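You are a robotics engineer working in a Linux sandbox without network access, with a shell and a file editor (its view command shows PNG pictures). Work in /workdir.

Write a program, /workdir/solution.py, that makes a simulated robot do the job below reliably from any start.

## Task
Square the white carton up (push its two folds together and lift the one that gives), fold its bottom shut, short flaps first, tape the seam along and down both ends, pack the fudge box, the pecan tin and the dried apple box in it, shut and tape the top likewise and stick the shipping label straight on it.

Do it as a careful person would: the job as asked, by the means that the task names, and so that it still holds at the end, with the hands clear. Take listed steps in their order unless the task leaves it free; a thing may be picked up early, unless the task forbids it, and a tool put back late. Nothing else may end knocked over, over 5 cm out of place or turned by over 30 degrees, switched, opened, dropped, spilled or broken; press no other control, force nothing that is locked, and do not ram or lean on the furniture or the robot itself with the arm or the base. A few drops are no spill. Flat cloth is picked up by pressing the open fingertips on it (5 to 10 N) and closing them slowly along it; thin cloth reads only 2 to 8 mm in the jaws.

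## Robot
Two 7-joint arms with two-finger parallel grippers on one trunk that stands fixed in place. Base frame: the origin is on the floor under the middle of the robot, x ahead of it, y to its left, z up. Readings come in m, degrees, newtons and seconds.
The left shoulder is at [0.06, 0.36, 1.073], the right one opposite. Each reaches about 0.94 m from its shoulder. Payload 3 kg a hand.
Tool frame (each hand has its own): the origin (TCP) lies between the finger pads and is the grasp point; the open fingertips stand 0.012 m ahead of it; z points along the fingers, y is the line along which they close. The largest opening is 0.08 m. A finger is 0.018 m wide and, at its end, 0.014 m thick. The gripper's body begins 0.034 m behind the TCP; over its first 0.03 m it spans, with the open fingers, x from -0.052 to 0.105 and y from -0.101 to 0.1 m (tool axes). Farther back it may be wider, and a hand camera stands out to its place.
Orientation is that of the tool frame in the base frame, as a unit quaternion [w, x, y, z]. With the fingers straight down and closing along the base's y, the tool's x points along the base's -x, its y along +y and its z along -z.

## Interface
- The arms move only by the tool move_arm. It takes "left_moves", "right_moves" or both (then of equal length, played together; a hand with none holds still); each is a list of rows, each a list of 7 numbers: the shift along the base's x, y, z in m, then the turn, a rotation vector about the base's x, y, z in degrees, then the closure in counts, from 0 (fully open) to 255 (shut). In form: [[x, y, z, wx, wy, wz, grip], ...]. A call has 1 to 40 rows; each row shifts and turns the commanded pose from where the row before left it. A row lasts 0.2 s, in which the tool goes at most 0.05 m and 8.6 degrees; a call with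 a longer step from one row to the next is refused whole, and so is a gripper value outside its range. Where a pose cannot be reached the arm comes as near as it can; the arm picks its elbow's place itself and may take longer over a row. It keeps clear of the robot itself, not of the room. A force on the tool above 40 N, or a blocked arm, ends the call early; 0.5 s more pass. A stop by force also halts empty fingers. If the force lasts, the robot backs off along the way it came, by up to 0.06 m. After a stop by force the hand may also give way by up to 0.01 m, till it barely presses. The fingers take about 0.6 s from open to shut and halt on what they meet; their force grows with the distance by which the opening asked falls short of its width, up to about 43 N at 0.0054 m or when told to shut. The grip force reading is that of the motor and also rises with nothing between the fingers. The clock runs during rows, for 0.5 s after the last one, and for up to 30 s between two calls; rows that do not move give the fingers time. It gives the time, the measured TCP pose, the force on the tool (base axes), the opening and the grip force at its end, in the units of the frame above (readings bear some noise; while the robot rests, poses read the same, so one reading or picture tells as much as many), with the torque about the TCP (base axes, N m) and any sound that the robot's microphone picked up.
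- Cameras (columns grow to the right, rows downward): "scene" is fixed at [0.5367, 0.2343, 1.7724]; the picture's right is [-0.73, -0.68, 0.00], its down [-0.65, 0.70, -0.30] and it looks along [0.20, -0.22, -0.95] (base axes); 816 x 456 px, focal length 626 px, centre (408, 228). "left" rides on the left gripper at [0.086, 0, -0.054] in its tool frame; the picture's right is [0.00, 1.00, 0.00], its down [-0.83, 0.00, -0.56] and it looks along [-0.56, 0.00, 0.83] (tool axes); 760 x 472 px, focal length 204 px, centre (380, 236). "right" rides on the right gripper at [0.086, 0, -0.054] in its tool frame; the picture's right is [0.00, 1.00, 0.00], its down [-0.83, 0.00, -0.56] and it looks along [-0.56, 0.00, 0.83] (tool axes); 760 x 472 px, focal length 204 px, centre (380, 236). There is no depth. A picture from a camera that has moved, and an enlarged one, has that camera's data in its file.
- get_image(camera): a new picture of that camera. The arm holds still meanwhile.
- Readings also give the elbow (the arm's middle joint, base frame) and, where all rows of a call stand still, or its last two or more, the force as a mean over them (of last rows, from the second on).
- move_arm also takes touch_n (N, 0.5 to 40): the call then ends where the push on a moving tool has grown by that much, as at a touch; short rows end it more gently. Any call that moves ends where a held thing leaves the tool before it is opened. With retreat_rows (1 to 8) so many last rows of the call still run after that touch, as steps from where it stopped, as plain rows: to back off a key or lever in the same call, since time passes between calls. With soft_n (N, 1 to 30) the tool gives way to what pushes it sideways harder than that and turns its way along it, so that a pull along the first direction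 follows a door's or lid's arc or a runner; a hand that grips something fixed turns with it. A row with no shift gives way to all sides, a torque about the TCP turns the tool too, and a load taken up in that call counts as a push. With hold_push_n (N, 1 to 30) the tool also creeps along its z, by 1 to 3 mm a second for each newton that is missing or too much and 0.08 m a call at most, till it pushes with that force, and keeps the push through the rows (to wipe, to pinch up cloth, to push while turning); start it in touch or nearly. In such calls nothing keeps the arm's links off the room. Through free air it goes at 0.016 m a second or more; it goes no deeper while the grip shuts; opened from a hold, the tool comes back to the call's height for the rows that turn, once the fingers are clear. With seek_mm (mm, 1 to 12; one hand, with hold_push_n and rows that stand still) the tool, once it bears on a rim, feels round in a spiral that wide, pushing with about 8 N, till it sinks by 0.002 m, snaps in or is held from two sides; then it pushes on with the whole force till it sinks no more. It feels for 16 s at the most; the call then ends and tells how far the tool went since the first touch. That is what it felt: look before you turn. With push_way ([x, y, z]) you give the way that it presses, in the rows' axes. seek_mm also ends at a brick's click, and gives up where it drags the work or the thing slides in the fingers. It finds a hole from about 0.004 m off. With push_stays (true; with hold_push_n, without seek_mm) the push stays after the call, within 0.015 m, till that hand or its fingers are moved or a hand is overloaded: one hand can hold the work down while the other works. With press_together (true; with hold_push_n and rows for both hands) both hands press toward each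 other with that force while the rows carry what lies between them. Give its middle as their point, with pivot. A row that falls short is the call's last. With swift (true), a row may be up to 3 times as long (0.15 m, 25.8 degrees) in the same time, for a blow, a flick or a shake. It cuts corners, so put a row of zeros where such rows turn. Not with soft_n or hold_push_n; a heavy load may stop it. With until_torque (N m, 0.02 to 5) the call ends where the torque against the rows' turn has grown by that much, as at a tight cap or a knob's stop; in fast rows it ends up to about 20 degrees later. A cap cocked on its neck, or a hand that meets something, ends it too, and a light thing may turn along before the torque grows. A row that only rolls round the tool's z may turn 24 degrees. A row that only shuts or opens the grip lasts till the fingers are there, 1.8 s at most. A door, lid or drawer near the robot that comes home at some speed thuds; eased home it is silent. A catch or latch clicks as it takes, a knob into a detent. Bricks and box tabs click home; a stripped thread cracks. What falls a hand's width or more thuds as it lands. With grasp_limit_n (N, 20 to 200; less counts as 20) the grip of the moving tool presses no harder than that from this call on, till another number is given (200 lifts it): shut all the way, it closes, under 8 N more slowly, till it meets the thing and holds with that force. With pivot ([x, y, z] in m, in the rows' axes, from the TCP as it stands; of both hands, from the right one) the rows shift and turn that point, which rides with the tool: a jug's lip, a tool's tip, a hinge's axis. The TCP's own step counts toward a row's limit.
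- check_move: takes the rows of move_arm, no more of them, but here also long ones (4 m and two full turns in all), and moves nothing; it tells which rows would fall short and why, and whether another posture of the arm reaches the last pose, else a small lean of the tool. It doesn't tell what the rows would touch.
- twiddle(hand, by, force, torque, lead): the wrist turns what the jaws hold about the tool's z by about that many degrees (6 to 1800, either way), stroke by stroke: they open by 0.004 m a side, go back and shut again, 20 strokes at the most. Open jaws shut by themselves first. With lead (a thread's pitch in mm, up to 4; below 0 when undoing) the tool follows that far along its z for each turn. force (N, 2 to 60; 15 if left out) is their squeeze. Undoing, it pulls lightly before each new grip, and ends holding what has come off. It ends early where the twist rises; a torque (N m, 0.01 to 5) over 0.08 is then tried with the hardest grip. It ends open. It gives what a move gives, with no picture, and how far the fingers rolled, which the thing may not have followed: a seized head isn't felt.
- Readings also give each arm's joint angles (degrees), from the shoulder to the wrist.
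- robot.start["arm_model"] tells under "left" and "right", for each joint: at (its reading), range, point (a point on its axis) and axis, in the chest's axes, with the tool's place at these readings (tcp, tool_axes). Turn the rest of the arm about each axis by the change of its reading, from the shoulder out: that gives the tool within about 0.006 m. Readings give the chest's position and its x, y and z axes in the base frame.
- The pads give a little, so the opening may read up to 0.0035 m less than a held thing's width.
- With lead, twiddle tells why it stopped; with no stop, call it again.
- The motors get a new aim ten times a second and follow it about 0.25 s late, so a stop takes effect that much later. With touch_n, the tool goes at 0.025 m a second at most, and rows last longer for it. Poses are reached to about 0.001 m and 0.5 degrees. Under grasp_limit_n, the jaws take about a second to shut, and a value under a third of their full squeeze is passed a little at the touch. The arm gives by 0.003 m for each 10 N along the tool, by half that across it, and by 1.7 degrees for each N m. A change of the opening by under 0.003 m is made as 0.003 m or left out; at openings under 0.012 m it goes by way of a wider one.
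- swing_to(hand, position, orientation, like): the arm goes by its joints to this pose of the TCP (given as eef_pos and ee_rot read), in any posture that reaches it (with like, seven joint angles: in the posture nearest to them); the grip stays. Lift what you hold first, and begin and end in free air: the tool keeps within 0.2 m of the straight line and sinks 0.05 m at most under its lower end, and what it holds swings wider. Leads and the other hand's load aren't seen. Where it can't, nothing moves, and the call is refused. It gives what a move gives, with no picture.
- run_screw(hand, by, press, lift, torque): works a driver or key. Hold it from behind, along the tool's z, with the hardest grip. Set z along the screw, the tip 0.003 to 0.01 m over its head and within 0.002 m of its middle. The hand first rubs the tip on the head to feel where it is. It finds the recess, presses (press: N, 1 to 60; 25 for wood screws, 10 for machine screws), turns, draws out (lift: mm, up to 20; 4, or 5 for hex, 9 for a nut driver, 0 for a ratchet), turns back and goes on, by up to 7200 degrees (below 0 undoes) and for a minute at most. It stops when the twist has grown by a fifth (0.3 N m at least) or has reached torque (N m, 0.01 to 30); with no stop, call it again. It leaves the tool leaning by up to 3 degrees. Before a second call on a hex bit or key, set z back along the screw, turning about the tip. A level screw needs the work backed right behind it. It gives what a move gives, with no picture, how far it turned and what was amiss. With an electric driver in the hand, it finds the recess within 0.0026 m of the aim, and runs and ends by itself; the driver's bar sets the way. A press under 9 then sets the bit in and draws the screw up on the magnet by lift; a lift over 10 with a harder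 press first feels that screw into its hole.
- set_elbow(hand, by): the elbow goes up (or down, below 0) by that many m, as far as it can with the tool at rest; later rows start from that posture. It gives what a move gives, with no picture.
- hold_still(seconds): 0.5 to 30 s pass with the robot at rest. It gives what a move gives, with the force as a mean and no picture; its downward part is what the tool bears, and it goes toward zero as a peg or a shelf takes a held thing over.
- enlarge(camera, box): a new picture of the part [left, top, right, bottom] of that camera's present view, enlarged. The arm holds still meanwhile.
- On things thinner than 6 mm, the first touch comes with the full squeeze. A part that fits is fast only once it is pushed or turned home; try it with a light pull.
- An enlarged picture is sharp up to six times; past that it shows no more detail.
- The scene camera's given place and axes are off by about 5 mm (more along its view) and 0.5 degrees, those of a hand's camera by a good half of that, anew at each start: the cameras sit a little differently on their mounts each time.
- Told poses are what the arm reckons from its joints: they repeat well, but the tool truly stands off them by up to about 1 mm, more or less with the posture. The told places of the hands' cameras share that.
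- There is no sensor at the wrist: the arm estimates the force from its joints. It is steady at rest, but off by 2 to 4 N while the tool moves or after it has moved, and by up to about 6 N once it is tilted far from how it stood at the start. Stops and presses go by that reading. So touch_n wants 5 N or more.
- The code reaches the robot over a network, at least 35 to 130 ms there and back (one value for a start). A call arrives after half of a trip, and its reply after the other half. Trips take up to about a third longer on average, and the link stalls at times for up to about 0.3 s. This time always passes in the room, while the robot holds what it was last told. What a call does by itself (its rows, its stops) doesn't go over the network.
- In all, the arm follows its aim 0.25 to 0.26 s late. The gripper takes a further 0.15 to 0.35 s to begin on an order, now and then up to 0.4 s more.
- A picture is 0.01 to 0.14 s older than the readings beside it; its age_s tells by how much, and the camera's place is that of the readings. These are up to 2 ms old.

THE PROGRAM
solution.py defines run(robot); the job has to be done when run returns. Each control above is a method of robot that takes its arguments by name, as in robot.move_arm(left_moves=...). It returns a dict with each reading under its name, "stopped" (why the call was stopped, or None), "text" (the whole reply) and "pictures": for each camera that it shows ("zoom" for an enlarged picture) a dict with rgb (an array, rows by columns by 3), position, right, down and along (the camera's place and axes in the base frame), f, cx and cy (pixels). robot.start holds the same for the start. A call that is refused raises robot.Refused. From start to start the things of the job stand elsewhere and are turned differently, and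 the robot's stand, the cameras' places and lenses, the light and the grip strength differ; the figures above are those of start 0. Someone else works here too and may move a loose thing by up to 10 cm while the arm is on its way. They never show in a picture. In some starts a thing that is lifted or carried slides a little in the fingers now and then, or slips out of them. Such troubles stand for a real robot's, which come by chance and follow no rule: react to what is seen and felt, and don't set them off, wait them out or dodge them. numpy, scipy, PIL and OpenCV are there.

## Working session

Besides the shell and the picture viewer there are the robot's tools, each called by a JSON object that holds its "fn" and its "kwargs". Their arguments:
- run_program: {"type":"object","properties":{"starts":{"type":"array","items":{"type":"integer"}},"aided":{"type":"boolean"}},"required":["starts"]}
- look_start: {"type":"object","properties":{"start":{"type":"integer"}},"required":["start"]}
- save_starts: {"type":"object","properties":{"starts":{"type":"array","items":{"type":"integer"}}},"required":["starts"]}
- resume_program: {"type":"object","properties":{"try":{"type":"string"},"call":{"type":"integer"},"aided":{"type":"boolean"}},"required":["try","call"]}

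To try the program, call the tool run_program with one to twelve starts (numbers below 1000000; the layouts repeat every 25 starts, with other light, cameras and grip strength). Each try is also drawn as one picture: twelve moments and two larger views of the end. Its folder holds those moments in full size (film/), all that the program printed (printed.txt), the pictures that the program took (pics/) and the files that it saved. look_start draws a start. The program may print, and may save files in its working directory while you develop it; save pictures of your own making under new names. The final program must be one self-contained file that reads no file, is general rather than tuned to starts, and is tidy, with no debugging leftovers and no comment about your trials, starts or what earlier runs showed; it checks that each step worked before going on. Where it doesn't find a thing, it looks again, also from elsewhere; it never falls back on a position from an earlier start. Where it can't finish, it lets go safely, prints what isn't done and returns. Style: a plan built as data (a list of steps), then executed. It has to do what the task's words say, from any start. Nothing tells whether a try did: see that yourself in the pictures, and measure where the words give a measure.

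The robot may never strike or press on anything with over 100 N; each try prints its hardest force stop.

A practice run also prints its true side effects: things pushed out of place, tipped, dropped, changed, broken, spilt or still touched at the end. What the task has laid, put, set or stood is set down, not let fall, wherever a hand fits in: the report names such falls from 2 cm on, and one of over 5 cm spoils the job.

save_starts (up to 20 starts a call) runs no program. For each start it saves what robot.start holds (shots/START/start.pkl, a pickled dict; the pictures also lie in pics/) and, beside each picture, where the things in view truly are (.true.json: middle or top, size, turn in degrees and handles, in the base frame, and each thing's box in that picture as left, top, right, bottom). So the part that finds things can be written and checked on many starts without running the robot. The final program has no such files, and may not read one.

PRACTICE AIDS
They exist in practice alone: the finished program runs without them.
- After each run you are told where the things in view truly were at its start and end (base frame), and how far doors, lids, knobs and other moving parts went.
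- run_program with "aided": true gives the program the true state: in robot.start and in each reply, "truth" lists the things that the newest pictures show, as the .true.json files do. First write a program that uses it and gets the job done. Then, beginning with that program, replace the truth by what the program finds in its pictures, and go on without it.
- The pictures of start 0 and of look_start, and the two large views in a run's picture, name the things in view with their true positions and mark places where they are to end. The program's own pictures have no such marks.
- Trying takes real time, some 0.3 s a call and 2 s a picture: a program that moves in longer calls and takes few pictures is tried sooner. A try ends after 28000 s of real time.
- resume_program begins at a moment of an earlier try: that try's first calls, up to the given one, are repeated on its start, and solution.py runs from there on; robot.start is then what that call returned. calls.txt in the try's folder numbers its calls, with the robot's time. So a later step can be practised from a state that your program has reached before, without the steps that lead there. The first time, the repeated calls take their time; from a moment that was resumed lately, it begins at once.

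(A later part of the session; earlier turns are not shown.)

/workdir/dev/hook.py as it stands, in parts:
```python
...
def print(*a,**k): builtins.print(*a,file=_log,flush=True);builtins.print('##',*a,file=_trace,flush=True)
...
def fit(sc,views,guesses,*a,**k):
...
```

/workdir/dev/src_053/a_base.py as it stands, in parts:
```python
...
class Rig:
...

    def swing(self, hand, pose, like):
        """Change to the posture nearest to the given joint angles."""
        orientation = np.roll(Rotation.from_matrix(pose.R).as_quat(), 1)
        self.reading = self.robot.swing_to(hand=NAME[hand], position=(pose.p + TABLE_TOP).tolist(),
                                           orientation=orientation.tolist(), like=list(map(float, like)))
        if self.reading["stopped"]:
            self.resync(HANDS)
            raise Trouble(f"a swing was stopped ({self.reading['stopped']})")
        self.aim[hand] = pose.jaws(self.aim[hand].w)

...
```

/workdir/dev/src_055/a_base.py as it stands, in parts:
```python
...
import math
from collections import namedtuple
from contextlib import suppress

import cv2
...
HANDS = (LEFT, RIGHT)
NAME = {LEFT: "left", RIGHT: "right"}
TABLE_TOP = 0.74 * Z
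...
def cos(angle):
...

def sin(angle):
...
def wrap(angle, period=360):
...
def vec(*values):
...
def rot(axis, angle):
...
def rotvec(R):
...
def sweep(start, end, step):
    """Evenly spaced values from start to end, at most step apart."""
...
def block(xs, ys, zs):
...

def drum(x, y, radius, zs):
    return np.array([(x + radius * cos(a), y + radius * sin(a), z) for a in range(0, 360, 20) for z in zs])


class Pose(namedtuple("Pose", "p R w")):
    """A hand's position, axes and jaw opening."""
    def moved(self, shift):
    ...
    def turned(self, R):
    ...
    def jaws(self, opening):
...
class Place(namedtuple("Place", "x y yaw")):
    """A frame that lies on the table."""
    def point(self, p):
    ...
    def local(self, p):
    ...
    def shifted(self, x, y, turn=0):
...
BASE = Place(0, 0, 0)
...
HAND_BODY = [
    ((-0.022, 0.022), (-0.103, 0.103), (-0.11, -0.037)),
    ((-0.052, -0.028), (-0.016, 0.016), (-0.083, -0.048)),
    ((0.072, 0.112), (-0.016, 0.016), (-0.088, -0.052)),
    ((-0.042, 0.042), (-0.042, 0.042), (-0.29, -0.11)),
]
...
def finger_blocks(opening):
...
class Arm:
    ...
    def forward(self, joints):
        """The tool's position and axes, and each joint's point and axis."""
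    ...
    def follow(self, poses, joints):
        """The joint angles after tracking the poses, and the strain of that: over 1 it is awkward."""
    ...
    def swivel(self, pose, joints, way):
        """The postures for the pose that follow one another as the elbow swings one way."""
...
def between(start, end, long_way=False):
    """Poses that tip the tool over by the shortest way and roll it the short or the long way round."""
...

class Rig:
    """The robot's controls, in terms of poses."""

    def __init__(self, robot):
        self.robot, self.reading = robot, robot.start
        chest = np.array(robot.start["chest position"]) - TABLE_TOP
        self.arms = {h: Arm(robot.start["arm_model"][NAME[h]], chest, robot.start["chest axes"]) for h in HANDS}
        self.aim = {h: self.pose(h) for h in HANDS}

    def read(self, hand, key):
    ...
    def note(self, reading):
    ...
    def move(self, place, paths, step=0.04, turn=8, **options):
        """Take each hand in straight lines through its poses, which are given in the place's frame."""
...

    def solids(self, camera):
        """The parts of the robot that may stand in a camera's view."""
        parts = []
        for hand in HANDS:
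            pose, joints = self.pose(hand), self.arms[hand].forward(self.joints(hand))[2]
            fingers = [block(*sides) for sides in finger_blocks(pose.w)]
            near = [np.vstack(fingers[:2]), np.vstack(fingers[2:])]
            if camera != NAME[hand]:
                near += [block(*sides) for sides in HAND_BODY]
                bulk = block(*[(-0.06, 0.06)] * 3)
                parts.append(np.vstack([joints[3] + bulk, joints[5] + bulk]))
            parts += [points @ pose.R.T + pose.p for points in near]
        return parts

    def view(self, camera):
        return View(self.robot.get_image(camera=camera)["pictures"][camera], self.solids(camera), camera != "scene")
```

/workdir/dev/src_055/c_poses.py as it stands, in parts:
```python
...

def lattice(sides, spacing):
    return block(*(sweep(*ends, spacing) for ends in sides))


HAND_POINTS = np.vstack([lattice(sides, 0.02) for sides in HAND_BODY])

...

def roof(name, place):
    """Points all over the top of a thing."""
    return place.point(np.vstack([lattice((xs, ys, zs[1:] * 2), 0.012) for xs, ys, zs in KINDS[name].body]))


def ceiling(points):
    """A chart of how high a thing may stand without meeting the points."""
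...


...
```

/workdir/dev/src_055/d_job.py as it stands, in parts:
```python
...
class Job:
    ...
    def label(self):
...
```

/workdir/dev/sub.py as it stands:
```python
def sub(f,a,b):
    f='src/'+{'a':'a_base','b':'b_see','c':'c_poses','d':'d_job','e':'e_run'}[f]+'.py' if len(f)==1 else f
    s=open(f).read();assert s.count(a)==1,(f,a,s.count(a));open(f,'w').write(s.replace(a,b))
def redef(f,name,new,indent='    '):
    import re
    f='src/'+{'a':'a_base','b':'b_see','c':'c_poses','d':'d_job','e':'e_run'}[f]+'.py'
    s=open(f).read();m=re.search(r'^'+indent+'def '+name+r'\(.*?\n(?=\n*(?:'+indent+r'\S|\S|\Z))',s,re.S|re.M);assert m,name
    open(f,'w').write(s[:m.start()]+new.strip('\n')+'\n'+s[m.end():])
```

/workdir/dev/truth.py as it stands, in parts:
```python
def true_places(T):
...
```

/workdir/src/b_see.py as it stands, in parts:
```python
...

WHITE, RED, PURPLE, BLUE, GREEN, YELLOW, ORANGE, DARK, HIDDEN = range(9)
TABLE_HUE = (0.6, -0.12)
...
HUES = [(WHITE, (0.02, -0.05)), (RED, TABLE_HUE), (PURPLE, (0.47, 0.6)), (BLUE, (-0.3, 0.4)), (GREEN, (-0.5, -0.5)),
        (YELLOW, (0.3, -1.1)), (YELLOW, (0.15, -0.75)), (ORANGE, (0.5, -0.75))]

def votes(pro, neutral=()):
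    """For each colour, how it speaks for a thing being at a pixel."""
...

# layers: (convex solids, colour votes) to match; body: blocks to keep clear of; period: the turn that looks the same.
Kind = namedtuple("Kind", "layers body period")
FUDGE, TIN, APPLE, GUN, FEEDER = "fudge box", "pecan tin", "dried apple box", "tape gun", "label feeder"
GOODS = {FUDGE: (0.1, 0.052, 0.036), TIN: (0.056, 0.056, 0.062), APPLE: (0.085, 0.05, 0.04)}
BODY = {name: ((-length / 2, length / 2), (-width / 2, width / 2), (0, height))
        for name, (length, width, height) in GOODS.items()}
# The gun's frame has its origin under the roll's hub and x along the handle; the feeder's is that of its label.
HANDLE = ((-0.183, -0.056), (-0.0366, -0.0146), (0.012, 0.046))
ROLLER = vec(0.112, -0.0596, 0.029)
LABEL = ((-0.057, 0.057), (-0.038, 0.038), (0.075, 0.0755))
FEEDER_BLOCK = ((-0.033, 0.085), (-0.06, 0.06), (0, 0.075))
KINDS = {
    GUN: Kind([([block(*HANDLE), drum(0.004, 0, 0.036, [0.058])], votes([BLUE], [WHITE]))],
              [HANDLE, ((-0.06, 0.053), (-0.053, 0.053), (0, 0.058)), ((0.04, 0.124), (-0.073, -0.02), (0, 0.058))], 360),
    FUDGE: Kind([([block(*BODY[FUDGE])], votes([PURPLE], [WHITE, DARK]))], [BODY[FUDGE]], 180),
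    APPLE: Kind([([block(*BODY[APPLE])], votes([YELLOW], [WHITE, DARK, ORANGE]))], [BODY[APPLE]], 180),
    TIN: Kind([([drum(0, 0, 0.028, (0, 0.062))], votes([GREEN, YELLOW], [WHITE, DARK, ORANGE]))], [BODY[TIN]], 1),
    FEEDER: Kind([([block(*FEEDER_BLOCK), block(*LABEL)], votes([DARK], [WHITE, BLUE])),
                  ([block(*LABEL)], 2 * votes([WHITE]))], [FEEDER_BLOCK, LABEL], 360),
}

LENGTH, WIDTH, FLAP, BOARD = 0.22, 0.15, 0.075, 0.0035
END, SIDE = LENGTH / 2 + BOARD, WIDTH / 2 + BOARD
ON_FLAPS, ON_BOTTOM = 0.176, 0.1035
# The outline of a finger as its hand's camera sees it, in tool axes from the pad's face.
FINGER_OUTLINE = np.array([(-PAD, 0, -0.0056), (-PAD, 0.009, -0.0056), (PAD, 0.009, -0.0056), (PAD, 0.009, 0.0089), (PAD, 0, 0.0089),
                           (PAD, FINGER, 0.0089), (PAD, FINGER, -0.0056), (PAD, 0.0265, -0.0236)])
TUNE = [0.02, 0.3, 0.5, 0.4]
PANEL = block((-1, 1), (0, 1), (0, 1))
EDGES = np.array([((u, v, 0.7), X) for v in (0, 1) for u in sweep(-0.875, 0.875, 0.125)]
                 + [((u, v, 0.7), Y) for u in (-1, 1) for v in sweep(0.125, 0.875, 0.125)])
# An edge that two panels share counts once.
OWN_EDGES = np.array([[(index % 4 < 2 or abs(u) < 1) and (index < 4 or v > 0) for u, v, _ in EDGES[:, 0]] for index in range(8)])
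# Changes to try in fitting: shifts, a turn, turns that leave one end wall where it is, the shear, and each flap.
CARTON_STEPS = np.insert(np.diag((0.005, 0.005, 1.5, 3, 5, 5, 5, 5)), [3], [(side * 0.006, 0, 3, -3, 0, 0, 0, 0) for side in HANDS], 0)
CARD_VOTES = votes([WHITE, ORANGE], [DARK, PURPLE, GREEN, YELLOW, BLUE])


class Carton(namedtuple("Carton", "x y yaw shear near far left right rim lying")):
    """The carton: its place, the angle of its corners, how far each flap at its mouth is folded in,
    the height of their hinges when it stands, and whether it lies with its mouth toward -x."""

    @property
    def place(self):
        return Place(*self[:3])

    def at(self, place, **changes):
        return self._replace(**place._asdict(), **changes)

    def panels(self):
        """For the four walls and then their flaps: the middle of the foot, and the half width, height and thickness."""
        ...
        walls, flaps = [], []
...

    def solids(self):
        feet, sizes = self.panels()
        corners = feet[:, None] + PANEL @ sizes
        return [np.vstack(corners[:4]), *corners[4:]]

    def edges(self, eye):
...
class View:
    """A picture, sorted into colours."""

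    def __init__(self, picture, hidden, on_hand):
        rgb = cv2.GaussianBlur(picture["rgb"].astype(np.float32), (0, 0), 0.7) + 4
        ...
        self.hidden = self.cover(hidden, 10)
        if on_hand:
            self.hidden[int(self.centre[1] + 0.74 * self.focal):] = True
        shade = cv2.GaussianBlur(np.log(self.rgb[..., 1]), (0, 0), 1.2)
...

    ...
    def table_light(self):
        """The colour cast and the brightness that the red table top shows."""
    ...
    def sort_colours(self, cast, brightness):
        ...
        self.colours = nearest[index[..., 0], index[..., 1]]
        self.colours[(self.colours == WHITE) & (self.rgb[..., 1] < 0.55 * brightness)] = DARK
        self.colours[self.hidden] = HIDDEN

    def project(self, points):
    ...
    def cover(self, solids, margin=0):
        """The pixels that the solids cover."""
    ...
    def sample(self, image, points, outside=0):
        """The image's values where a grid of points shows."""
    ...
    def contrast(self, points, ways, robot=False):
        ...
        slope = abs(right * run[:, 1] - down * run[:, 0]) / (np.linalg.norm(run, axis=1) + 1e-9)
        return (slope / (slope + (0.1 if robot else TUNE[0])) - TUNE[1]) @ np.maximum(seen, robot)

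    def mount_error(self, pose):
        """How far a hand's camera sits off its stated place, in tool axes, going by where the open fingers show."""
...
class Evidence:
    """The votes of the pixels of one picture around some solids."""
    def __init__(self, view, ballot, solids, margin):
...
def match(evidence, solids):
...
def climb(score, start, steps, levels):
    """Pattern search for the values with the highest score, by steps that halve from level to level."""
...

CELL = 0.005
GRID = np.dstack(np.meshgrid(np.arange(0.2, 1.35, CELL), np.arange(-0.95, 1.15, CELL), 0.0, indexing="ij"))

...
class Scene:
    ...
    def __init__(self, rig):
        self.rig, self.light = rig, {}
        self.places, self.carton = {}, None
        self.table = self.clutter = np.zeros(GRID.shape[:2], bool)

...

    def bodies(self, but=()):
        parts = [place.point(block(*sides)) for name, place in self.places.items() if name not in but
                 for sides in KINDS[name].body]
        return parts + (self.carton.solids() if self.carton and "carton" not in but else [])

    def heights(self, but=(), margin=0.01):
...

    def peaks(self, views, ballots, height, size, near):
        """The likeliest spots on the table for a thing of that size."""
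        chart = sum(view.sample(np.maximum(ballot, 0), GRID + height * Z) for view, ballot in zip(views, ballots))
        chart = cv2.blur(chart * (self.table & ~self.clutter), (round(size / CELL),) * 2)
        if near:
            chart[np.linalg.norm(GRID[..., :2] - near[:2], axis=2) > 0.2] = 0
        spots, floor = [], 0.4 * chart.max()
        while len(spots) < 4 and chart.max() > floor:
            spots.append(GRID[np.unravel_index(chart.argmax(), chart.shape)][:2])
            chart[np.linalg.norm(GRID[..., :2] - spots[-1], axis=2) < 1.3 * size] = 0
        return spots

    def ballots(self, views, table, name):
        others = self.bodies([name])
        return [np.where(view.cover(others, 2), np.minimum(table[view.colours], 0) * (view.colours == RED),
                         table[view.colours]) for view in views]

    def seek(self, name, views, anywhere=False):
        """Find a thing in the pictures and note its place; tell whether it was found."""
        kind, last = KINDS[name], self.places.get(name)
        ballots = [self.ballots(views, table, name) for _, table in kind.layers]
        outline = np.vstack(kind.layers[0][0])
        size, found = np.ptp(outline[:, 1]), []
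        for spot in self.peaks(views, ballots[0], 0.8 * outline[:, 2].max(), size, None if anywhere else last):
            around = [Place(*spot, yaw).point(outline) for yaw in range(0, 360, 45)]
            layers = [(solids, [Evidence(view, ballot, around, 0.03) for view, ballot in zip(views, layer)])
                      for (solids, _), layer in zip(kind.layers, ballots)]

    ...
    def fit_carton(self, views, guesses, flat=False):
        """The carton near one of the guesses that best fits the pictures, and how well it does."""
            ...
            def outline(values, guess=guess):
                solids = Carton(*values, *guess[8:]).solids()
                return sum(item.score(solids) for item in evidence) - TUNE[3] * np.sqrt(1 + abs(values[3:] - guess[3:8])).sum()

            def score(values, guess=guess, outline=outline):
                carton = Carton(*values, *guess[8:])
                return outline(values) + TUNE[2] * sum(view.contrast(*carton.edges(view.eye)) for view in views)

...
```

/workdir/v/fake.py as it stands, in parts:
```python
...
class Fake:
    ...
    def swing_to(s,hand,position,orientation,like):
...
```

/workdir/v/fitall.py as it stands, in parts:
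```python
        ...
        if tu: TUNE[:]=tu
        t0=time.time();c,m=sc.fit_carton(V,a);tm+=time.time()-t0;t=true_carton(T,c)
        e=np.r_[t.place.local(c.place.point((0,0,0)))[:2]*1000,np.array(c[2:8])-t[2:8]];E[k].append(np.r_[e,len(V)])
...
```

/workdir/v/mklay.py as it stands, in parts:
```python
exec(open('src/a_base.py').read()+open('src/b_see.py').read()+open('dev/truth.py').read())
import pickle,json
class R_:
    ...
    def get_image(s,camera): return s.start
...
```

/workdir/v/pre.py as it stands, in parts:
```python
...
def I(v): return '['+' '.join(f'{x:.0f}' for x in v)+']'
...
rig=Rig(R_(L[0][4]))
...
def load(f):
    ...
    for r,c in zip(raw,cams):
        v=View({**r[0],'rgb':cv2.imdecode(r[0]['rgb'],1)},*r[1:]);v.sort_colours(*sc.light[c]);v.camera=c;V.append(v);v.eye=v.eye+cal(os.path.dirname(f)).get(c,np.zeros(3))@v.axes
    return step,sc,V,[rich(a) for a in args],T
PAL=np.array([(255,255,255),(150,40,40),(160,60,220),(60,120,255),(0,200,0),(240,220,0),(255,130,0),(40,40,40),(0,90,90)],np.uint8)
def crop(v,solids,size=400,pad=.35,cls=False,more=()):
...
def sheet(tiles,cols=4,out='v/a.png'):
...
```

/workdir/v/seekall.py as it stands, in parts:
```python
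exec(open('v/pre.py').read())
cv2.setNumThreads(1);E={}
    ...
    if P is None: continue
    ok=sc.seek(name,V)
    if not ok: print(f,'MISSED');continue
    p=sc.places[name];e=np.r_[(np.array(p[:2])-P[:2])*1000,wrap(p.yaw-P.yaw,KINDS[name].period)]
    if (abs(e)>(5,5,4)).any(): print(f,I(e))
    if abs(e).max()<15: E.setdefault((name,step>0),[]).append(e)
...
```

```bash
cd /workdir && python3 - <<'E'
exec(open('dev/sub.py').read())
sub('b','TUNE[3] * np.sqrt(1 + abs(values[3:] - guess[3:8])).sum()','np.sqrt(1 + abs(values - guess[:8])) @ DOUBT')
sub('b','TUNE = [0.02, 0.3, 0.5, 0.4]\n','')
sub('b','(slope / (slope + (0.1 if robot else TUNE[0])) - TUNE[1])','(slope / (slope + (0.1 if robot else 0.012)) - 0.45)')
sub('b','TUNE[2] * sum','0.4 * sum')
sub('b','CARD_VOTES =','''DOUBT = vec(0, 0, 1.5, 1.5, 0.45, 0.45, 0.45, 0.45)
CARD_VOTES =''')
sub('v/fitall.py','c,m=sc.fit_carton(V,a);','an=np.random.rand()*360;D=float(os.environ.get("D",0));c,m=sc.fit_carton(V,[g.at(g.place.shifted(D*cos(an),D*sin(an),D*200*np.random.uniform(-1,1))) for g in a]);')
# colours
sub('b','WHITE, RED, PURPLE, BLUE, GREEN, YELLOW, ORANGE, DARK, HIDDEN = range(9)','WHITE, RED, PURPLE, BLUE, GREEN, YELLOW, ORANGE, SLATE, DARK, HIDDEN = range(10)')
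sub('b','(ORANGE, (0.5, -0.75))]','(ORANGE, (0.5, -0.75)), (SLATE, (-0.11, 0.15))]')
sub('b','''        self.colours[(self.colours == WHITE) & (self.rgb[..., 1] < 0.55 * brightness)] = DARK
''','''        self.colours[(self.colours == WHITE) & (self.rgb[..., 1] < 0.55 * brightness)] = DARK
        self.colours[(self.colours == SLATE) & (self.rgb[..., 1] > 0.9 * brightness)] = WHITE
''')
sub('b','votes([DARK], [WHITE, BLUE])','votes([DARK, SLATE], [WHITE, BLUE])')
sub('b','[DARK, PURPLE, GREEN, YELLOW, BLUE])','[DARK, SLATE, PURPLE, GREEN, YELLOW, BLUE])')
sub('v/pre.py','(255,130,0),(40,40,40)','(255,130,0),(110,130,160),(40,40,40)')
E
export G='runs/05[45]*'; (D=.1 python3 - < v/fitall.py > /tmp/a &  python3 - < v/fitall.py > /tmp/b; wait); cat /tmp/a /tmp/b; python3 - < v/seekall.py | grep -v '^('; cat > v/t1.py <<'E'
exec(open('v/pre.py').read())
tiles=[]
for f in ['runs/055_start3','runs/054_start16']:
    step,sc,V,a,T=load(f+'/see_003_dried.pk');P=true_places(T)
    for v in V:
        S=[P[n].point(block(*b)) for n in P if n!=GUN for b in KINDS[n].body]
        tiles+=[crop(v,S,380,.15),crop(v,S,380,.15,cls=True)]
    print(list(sc.places),P[APPLE],sc.peaks(V,sc.ballots(V,KINDS[APPLE].layers[0][1],APPLE),.032,.05,None))
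sheet(tiles,4)
E
python3 - < v/t1.py
```

```text
054_start10/see_057 4 1 [87 -1 -1 59 104] err [11 -0 6 -4 -3 2 -1 1] [0.6 0.  0. ]
054_start8/see_056 4 1 [87 -1 -0 93 107] err [4 2 3 -2 -1 0 -35 -2] [0.52 0.01 0.  ]
054_start8/see_061 4 1 [87 -1 -0 92 92] err [47 6 35 0 0 -19 -2 -97] [0.33 0.02 0.41]
055_start1/see_049 4 1 [87 -1 -0 60 106] err [6 2 4 -4 -2 0 -2 -1] [0.52 0.   0.  ]
055_start5/see_059 4 1 [87 -1 -0 60 106] err [6 -2 2 -4 -3 0 -2 -2] [0.53 0.01 0.  ]
None 58 mean [ 1.8  0.4  1.2 -0.3] rms [ 6.6  1.3  4.7  1.1  1.9  3.2  5.  12.9] max [47 6 35 4 9 19 35 97] single rms [9.9 1.8 7.1 1.6]
0.5327937015588733
054_start10/see_057 4 1 [87 -1 -1 59 104] err [5 0 2 -2 -3 2 -1 1] [0.57 0.   0.  ]
055_start1/see_049 4 1 [87 -1 -0 60 106] err [6 2 3 -4 -2 1 -2 -1] [0.52 0.   0.  ]
None 58 mean [ 0.7  0.2  0.4 -0.2] rms [1.8 1.  0.8 1.  1.8 2.  2.4 2. ] max [6 3 3 4 9 5 10 7] single rms [2.2 1.2 1.1 1.4]
0.4359251658121745
runs/054_start0/see_003_tape.pk [6 3 1]
runs/054_start16/see_003_dried.pk [76 256 -14]
runs/054_start8/see_003_tape.pk [1 5 2]
runs/055_start3/see_003_dried.pk MISSED
runs/055_start3/see_003_tape.pk [5 3 0]
runs/055_start5/see_003_tape.pk [5 -1 -0]
['tape gun', 'fudge box'] Place(x=0.596, y=-0.154, yaw=156.0) [array([ 0.625, -0.04 ])]
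['tape gun', 'fudge box'] Place(x=0.734, y=-0.157, yaw=127.0) [array([0.82 , 0.075])]
```

View /workdir/v/a.png

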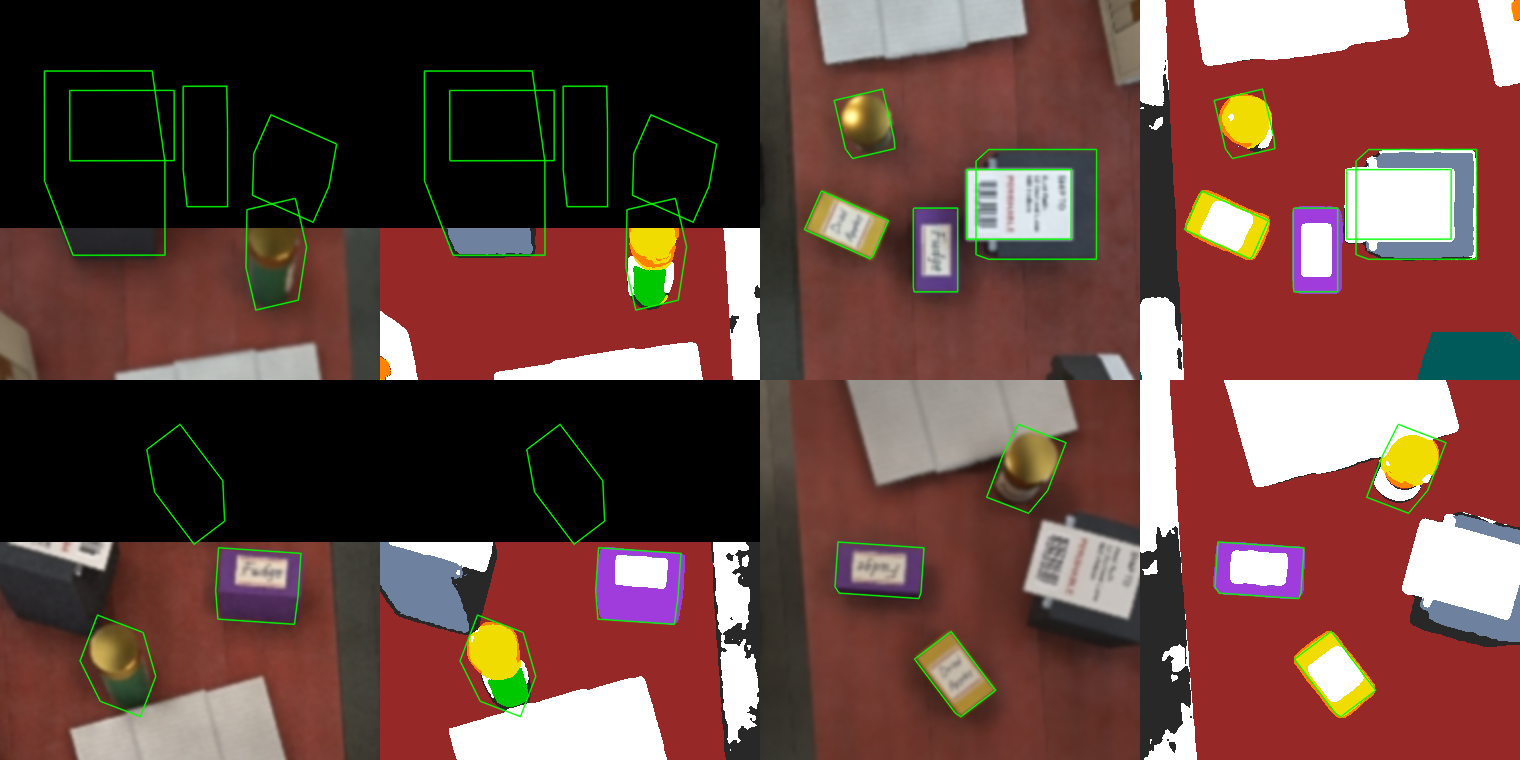

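```bash
cd /workdir && python3 - <<'E'
exec(open('dev/sub.py').read())
# ---------------- a_base
sub('a','from collections import namedtuple\nfrom contextlib import suppress\n','from collections import Counter, namedtuple\nfrom contextlib import suppress\nfrom functools import partial\nfrom itertools import islice\n')
sub('a','''class Rig:
''','''def line(poses):
    return [pose for start, end in zip(poses, poses[1:]) for pose in between(start, end)]


def over(start, goal, height=0.28):
    """The corners of a way to the goal that keeps at least so high."""
    return [pose.moved(Z * (height - pose.p[2])) for pose in (start, goal) if pose.p[2] < height - 0.01] + [goal]


class Rig:
''')
redef('a','route','''
    def route(self, hand, poses, then=(), direct=False):
        """A way through the poses that suits the joints, also for the poses that follow then, and its strain."""
        legs = list(zip([self.aim[hand], *poses], poses))
        turning = np.argmax([np.linalg.norm(rotvec(end.R @ start.R.T)) for start, end in legs])
        choices = []
        for long_way in (False, True):
            path = [pose for index, leg in enumerate(legs) for pose in between(*leg, long_way and index == turning)]
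            joints, strain = self.arms[hand].follow(path + line([poses[-1], *then]), self.joints(hand))
            choices.append((strain + 2.5 * long_way + 0.3 * max(0, abs(joints[6] + 45) - 150), long_way, path, strain))
            if direct or choices[0][0] < 2.5:
                break
        return min(choices)[2:]
''')
redef('a','fly','''
    def fly(self, place, paths, direct=False, then=()):
        """Go fast through free air."""
        self.move(BASE, {hand: self.route(hand, [place.pose(pose) for pose in path], then, direct)[0]
                         for hand, path in paths.items()}, 0.049, 8.5)
''')
redef('a','swing','''
    def swing(self, hand, pose, like):
        """Go by the joints to the pose, in the posture nearest to the given one, if there is a way to it."""
        orientation = np.roll(Rotation.from_matrix(pose.R).as_quat(), 1)
        with suppress(self.robot.Refused):
            self.note(self.robot.swing_to(hand=NAME[hand], position=(pose.p + TABLE_TOP).tolist(),
                                          orientation=orientation.tolist(), like=like.tolist()))
            self.aim[hand] = pose.jaws(self.aim[hand].w)
''')
redef('a','limber','''
    def limber(self, hand, poses):
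        """Swing the elbow to where it suits the coming poses best."""
        arm, joints, start = self.arms[hand], self.joints(hand), self.aim[hand]
        path = line([start, *poses])
        least, best = arm.follow(path, joints)[1] - 1, []
        for way in (1, -1) if least > 0 else ():
            postures = arm.swivel(start, joints, way)
            for count in range(2, len(postures) + 1, 2):
                if (cost := arm.follow(path, postures[count - 1])[1] + 0.05 * count) < least:
                    least, best = cost, postures[:count]
        for posture in best[::-6][::-1]:
            self.swing(hand, start, posture)
''')
redef('a','solids','''
    def solids(self, camera):
        """The parts of the robot that may stand in the view of a hand's camera."""
        parts = []
        for hand in HANDS:
            pose, joints = self.pose(hand), self.arms[hand].forward(self.joints(hand))[2]
            fingers = [block(*sides) for sides in finger_blocks(pose.w)]
            near = [np.vstack(fingers[:2]), np.vstack(fingers[2:])]
            if hand != camera:
                near += [block(*sides) for sides in HAND_BODY]
                bulk = block(*[(-0.06, 0.06)] * 3)
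                parts.append(np.vstack([joints[3] + bulk, joints[5] + bulk]))
            parts += [points @ pose.R.T + pose.p for points in near]
        return parts
''')
redef('a','view','''
    def picture(self, hand):
        return self.robot.get_image(camera=NAME[hand])["pictures"][NAME[hand]]
''')
# ---------------- b_see
s=open('src/b_see.py').read();a=s.index('# layers: (convex');b=s.index('LENGTH, WIDTH, FLAP')
s=s[:a]+'''FUDGE, TIN, APPLE, GUN, FEEDER = "fudge box", "pecan tin", "dried apple box", "tape gun", "label feeder"
GOODS = {FUDGE: (0.1, 0.052, 0.036), TIN: (0.056, 0.056, 0.062), APPLE: (0.085, 0.05, 0.04)}
BODY = {name: [block((-0.5, 0.5), (-0.5, 0.5), (0, 1)) * size] for name, size in GOODS.items()}
# The gun's frame has its origin under the roll's hub and x along the handle; the feeder's is that of its label.
HANDLE = block((-0.183, -0.056), (-0.0366, -0.0146), (0.012, 0.046))
ROLLER = vec(0.112, -0.0596, 0.029)
LABEL = block((-0.057, 0.057), (-0.038, 0.038), [0.075])
FEEDER_BODY = [block((-0.033, 0.085), (-0.06, 0.06), (0, 0.075)), LABEL]
# A stance is a way in which a thing can rest: how it is tipped over, and the turn after which it looks the same.
FLAT = np.eye(3)
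BOX_STANCES = [(FLAT, 180), (rot(X, 90), 180), (rot(X, 90) @ rot(Z, 90), 180)]
# layers: (convex solids, colour votes) to match in pictures; body: blocks to keep clear of.
Kind = namedtuple("Kind", "layers body stances")
KINDS = {
    GUN: Kind([([HANDLE, drum(0.006, 0, 0.036, [0.058])], votes([BLUE], [WHITE, SLATE]))],
              [HANDLE, block((-0.06, 0.053), (-0.053, 0.053), (0, 0.058)), block((0.04, 0.124), (-0.073, -0.02), (0, 0.058))],
              [(FLAT, 360)]),
    FUDGE: Kind([(BODY[FUDGE], votes([PURPLE], [WHITE, SLATE, DARK]))], BODY[FUDGE], BOX_STANCES),
    TIN: Kind([([drum(0, 0, 0.028, (0, 0.062))], votes([GREEN, YELLOW], [WHITE, DARK, ORANGE]))],
              BODY[TIN], [(FLAT, 1), (rot(Y, 90), 180)]),
    APPLE: Kind([(BODY[APPLE], votes([YELLOW], [WHITE, DARK, ORANGE]))], BODY[APPLE], BOX_STANCES),
    FEEDER: Kind([(FEEDER_BODY, votes([SLATE, DARK], [WHITE, BLUE])), ([LABEL], 2 * votes([WHITE]))], FEEDER_BODY, [(FLAT, 360)]),
}


class Placed:
    """What has a place on the table as its first three fields."""

    @property
    def place(self):
        return Place(*self[:3])

    def at(self, place, **changes):
        return self._replace(**place._asdict(), **changes)


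class Thing(Placed, namedtuple("Thing", "x y yaw lift roll pitch stance name")):
    """A loose thing: its place, how far it is raised and tilted by what it rests on, and the number of its stance."""

    @classmethod
    def flat(cls, name, place):
        return cls(*place, 0, 0, 0, 0, name)

    @property
    def period(self):
        return KINDS[self.name].stances[self.stance][1]

    @property
    def size(self):
        kind = KINDS[self.name]
        return np.ptp(np.vstack(kind.body) @ kind.stances[self.stance][0].T, axis=0)

    def pose(self, pose):
        """A pose that is given for the thing at rest at the origin, where the thing is now."""
        middle = Z * self.size[2] / 2
        return self.place.pose(pose.moved(-middle).turned(rot(X, self.roll) @ rot(Y, self.pitch)).moved(middle + self.lift * Z))

    def solids(self, parts=None):
        kind = KINDS[self.name]
        tipped, body = kind.stances[self.stance][0], np.vstack(kind.body)
        middle = Z * body[:, 2].max() / 2
        frame = self.pose(Pose(-Z * ((body - middle) @ tipped[2]).min(), tipped, 0))
        return [(part - middle) @ frame.R.T + frame.p for part in parts or kind.body]

    def roof(self):
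        """Points all over the thing's top."""
        spans = [np.transpose([part.min(axis=0), part.max(axis=0)]) for part in self.at(BASE).solids()]
        return self.place.point(np.vstack([lattice((xs, ys, (top, top)), 0.012) for xs, ys, (_, top) in spans]))


'''+s[b:];open('src/b_see.py','w').write(s)
sub('b','class Carton(namedtuple(','class Carton(Placed, namedtuple(')
sub('b','''toward -x."""

    @property
    def place(self):
        return Place(*self[:3])

    def at(self, place, **changes):
        return self._replace(**place._asdict(), **changes)
''','''toward -x."""

    @property
    def spread(self):
        """Whether it stands with its flaps bent out, ready for packing."""
        return not self.lying and max(self.left, self.right) < -20

    def holds(self, thing):
        return self.rim == ON_BOTTOM and (abs(self.place.local((thing.x, thing.y, 0))) < (SIDE, END, 1)).all()
''')
redef('b','solids','@@@') if 0 else None
sub('b','''    def solids(self):
        feet, sizes = self.panels()
        corners = feet[:, None] + PANEL @ sizes
        return [np.vstack(corners[:4]), *corners[4:]]
''','''    def solids(self, hollow=False):
        feet, sizes = self.panels()
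        corners = feet[:, None] + PANEL @ sizes
        return list(corners) if hollow else [np.vstack(corners[:4]), *corners[4:]]
''')
sub('b','def __init__(self, picture, hidden, on_hand):','def __init__(self, picture, hidden):')
sub('b','''        if on_hand:
            self.hidden[int''','''        self.hidden[int''')
sub('b','''        self.rig, self.light = rig, {}
        self.places, self.carton = {}, None
''','''        self.rig, self.light, self.mount_errors = rig, {}, {hand: [] for hand in HANDS}
        self.things, self.carton = {}, None
''')
redef('b','look','''
    def look(self, *hands):
        views = []
        for hand in hands:
            view, pose, errors = View(self.rig.picture(hand), self.rig.solids(hand)), self.rig.pose(hand), self.mount_errors[hand]
            if hand not in self.light:
                self.light[hand] = view.table_light()
            if len(errors) < 5 and pose.w > 0.075:
                errors.append(view.mount_error(pose))
            view.eye += pose.R @ np.median(errors, axis=0)
            view.sort_colours(*self.light[hand])
            views.append(view)
        return views
''')
redef('b','bodies','''
    def bodies(self, but=()):
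        parts = [part for name, thing in self.things.items() if name not in but for part in thing.solids()]
        return parts + (self.carton.solids(self.carton.spread) if self.carton and "carton" not in but else [])
''')
redef('b','peaks','''
    def peaks(self, views, ballots, height, size, near):
        """The likeliest spots on the table for a thing of that size."""
        charts = [view.sample(np.maximum(ballot, 0), GRID + height * Z) for view, ballot in zip(views, ballots)]
        chart = cv2.blur((np.max(charts, axis=0) + np.mean(charts, axis=0)) * (self.table & ~self.clutter), (round(size / CELL),) * 2)
        if near:
            chart[np.linalg.norm(GRID[..., :2] - near[:2], axis=2) > 0.15] = 0
        spots, floor = [], 0.2 * chart.max()
        while len(spots) < 4 and chart.max() > floor:
            spots.append(GRID[np.unravel_index(chart.argmax(), chart.shape)][:2])
            chart[np.linalg.norm(GRID[..., :2] - spots[-1], axis=2) < 1.3 * size] = 0
        return spots
''')
redef('b','ballots','''
    def ballots(self, views, table, name):
        """Each picture's votes on a thing, without those that the other things account for."""
        ballots, carton = [], self.carton
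        for view in views:
            ballot, covered = table[view.colours], view.cover(self.bodies([name]), 2)
            telling = np.isin(view.colours, (PURPLE, GREEN, BLUE))
            if name in GOODS:
                yellow = view.cover(self.bodies([name, FUDGE, FEEDER, "carton"]), 2)
                if carton and not carton.spread:
                    yellow |= view.cover(carton.solids(), 2)
                telling |= ~yellow
            ballots.append(ballot * (~covered | (view.colours == RED) | (telling & (ballot > 0))))
        return ballots
''')
redef('b','seek','''
    def seek(self, name, views, anywhere=False, fallen=False):
        """Find a thing in the pictures and note how it lies; tell whether it was found.

        One that has fallen may rest in any way and on anything."""
        kind, last = KINDS[name], None if anywhere else self.things.get(name)
        ballots = [self.ballots(views, table, name) for _, table in kind.layers]
        outline, lift, found = np.vstack(kind.layers[0][0]), last.lift if last else 0, []
        for spot in self.peaks(views, ballots[0], lift + 0.8 * outline[:, 2].max(), np.ptp(outline[:, 1]), last):
            around = [Place(*spot, yaw).point(outline + lift * Z) for yaw in range(0, 360, 45)]
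            layers = [(solids, [Evidence(view, ballot, around, 0.04) for view, ballot in zip(views, layer)])
                      for (solids, _), layer in zip(kind.layers, ballots)]
            stances = range(len(kind.stances)) if fallen else [last.stance if last else 0]
            thing = max(fit_thing(Thing(*spot, 0, lift, 0, 0, stance, name), layers, fallen) for stance in stances)[1]
            fits = [match(items, thing.solids(solids)) for solids, items in layers]
            if min(fit.pro for fit in fits) > 0.15:
                found.append((fits[-1].pro - 2 * fits[-1].contra - 1.5 * fits[-1].spill, thing))
        quality, thing = max(found, default=(0, None))
        if quality > 0.05:
            self.things[name] = thing
        return quality > 0.05
''')
sub('b','''CELL = 0.005
''','''def fit_thing(guess, layers, fallen):
    """The score and the state of the thing near the guess that best fits the evidence for its layers."""
    def score(values):
        thing = Thing(*values, *guess[6:])
        area = sum(item.score(parts) for solids, items in layers for parts in [thing.solids(solids)] for item in items)
        sunk = max(0, -min(part[:, 2].min() for part in thing.solids())) if fallen else 0
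        return area - abs(area) * (0.03 * bool(guess.stance) + abs(values[3:]) @ (0.5, 0.001, 0.001) + 5 * sunk)

    steps = np.diag((0.02, 0.02, 14 * (guess.period > 1), 0.02, 14, 14))
    start = max((climb(score, guess._replace(yaw=yaw)[:6], steps[:3], 2) for yaw in range(0, guess.period, 30)), key=lambda end: end[1])[0]
    if fallen:
        rays = [item.view.eye - (*start[:2], 0) for item in layers[0][1]]
        steps = np.vstack([steps] + [0.02 * vec(x / z, y / z, 0, 1, 0, 0) for x, y, z in rays])
    values, top = climb(score, start, steps if fallen else steps[:3] / 4, 5)
    return top, Thing(*values, *guess[6:])._replace(yaw=wrap(values[2], guess.period))


CELL = 0.005
''')
sub('a','''def drum(''','''def lattice(sides, spacing):
    return block(*(sweep(*ends, spacing) for ends in sides))


def drum(''')
sub('c','''def lattice(sides, spacing):
    return block(*(sweep(*ends, spacing) for ends in sides))


''','')
s=open('src/c_poses.py').read();a=s.index('def roof(');b=s.index('def ceiling(');open('src/c_poses.py','w').write(s[:a]+s[b:])
# dev
sub('v/pre.py',"*r[1:]);v.sort","r[1]);v.sort")
sub('v/pre.py',"V=[]\n","V=[]\n    if 'places' in S: sc.things={k:Thing.flat(k,p) for k,p in sc.places.items()}\n")
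sub('v/seekall.py','p=sc.places[name];','p=sc.things[name];')
sub('v/seekall.py','ok=sc.seek(name,V)','''if step==0: sc.things={k:Thing.flat(k,p) for k,p in true_places(T).items() if list(KINDS).index(k)<list(KINDS).index(name)}|{k:v for k,v in sc.things.items() if k==GUN}
    ok=sc.seek(name,V,fallen=bool(os.environ.get('FALLEN')) and name!=FEEDER)''')
sub('v/seekall.py','if (abs(e)>(5,5,4)).any(): print(f,I(e))','if (abs(e)>(5,5,4)).any() or p.stance or abs(p.lift)>.005 or max(abs(p.roll),abs(p.pitch))>6: print(f,I(e),np.round(p[3:7],3))')
E
export G='runs/05[2-5]*'; time (FALLEN=1 python3 - < v/seekall.py > /tmp/a &  python3 - < v/seekall.py > /tmp/b; wait); grep -v '^(' /tmp/a; echo; cat /tmp/b
```

```text
Traceback (most recent call last):
  File "<stdin>", line 10, in <module>
AttributeError: 'Kind' object has no attribute 'period'
Traceback (most recent call last):
  File "<stdin>", line 10, in <module>
AttributeError: 'Kind' object has no attribute 'period'

real	0m1.076s
user	0m1.580s
sys	0m0.256s
```

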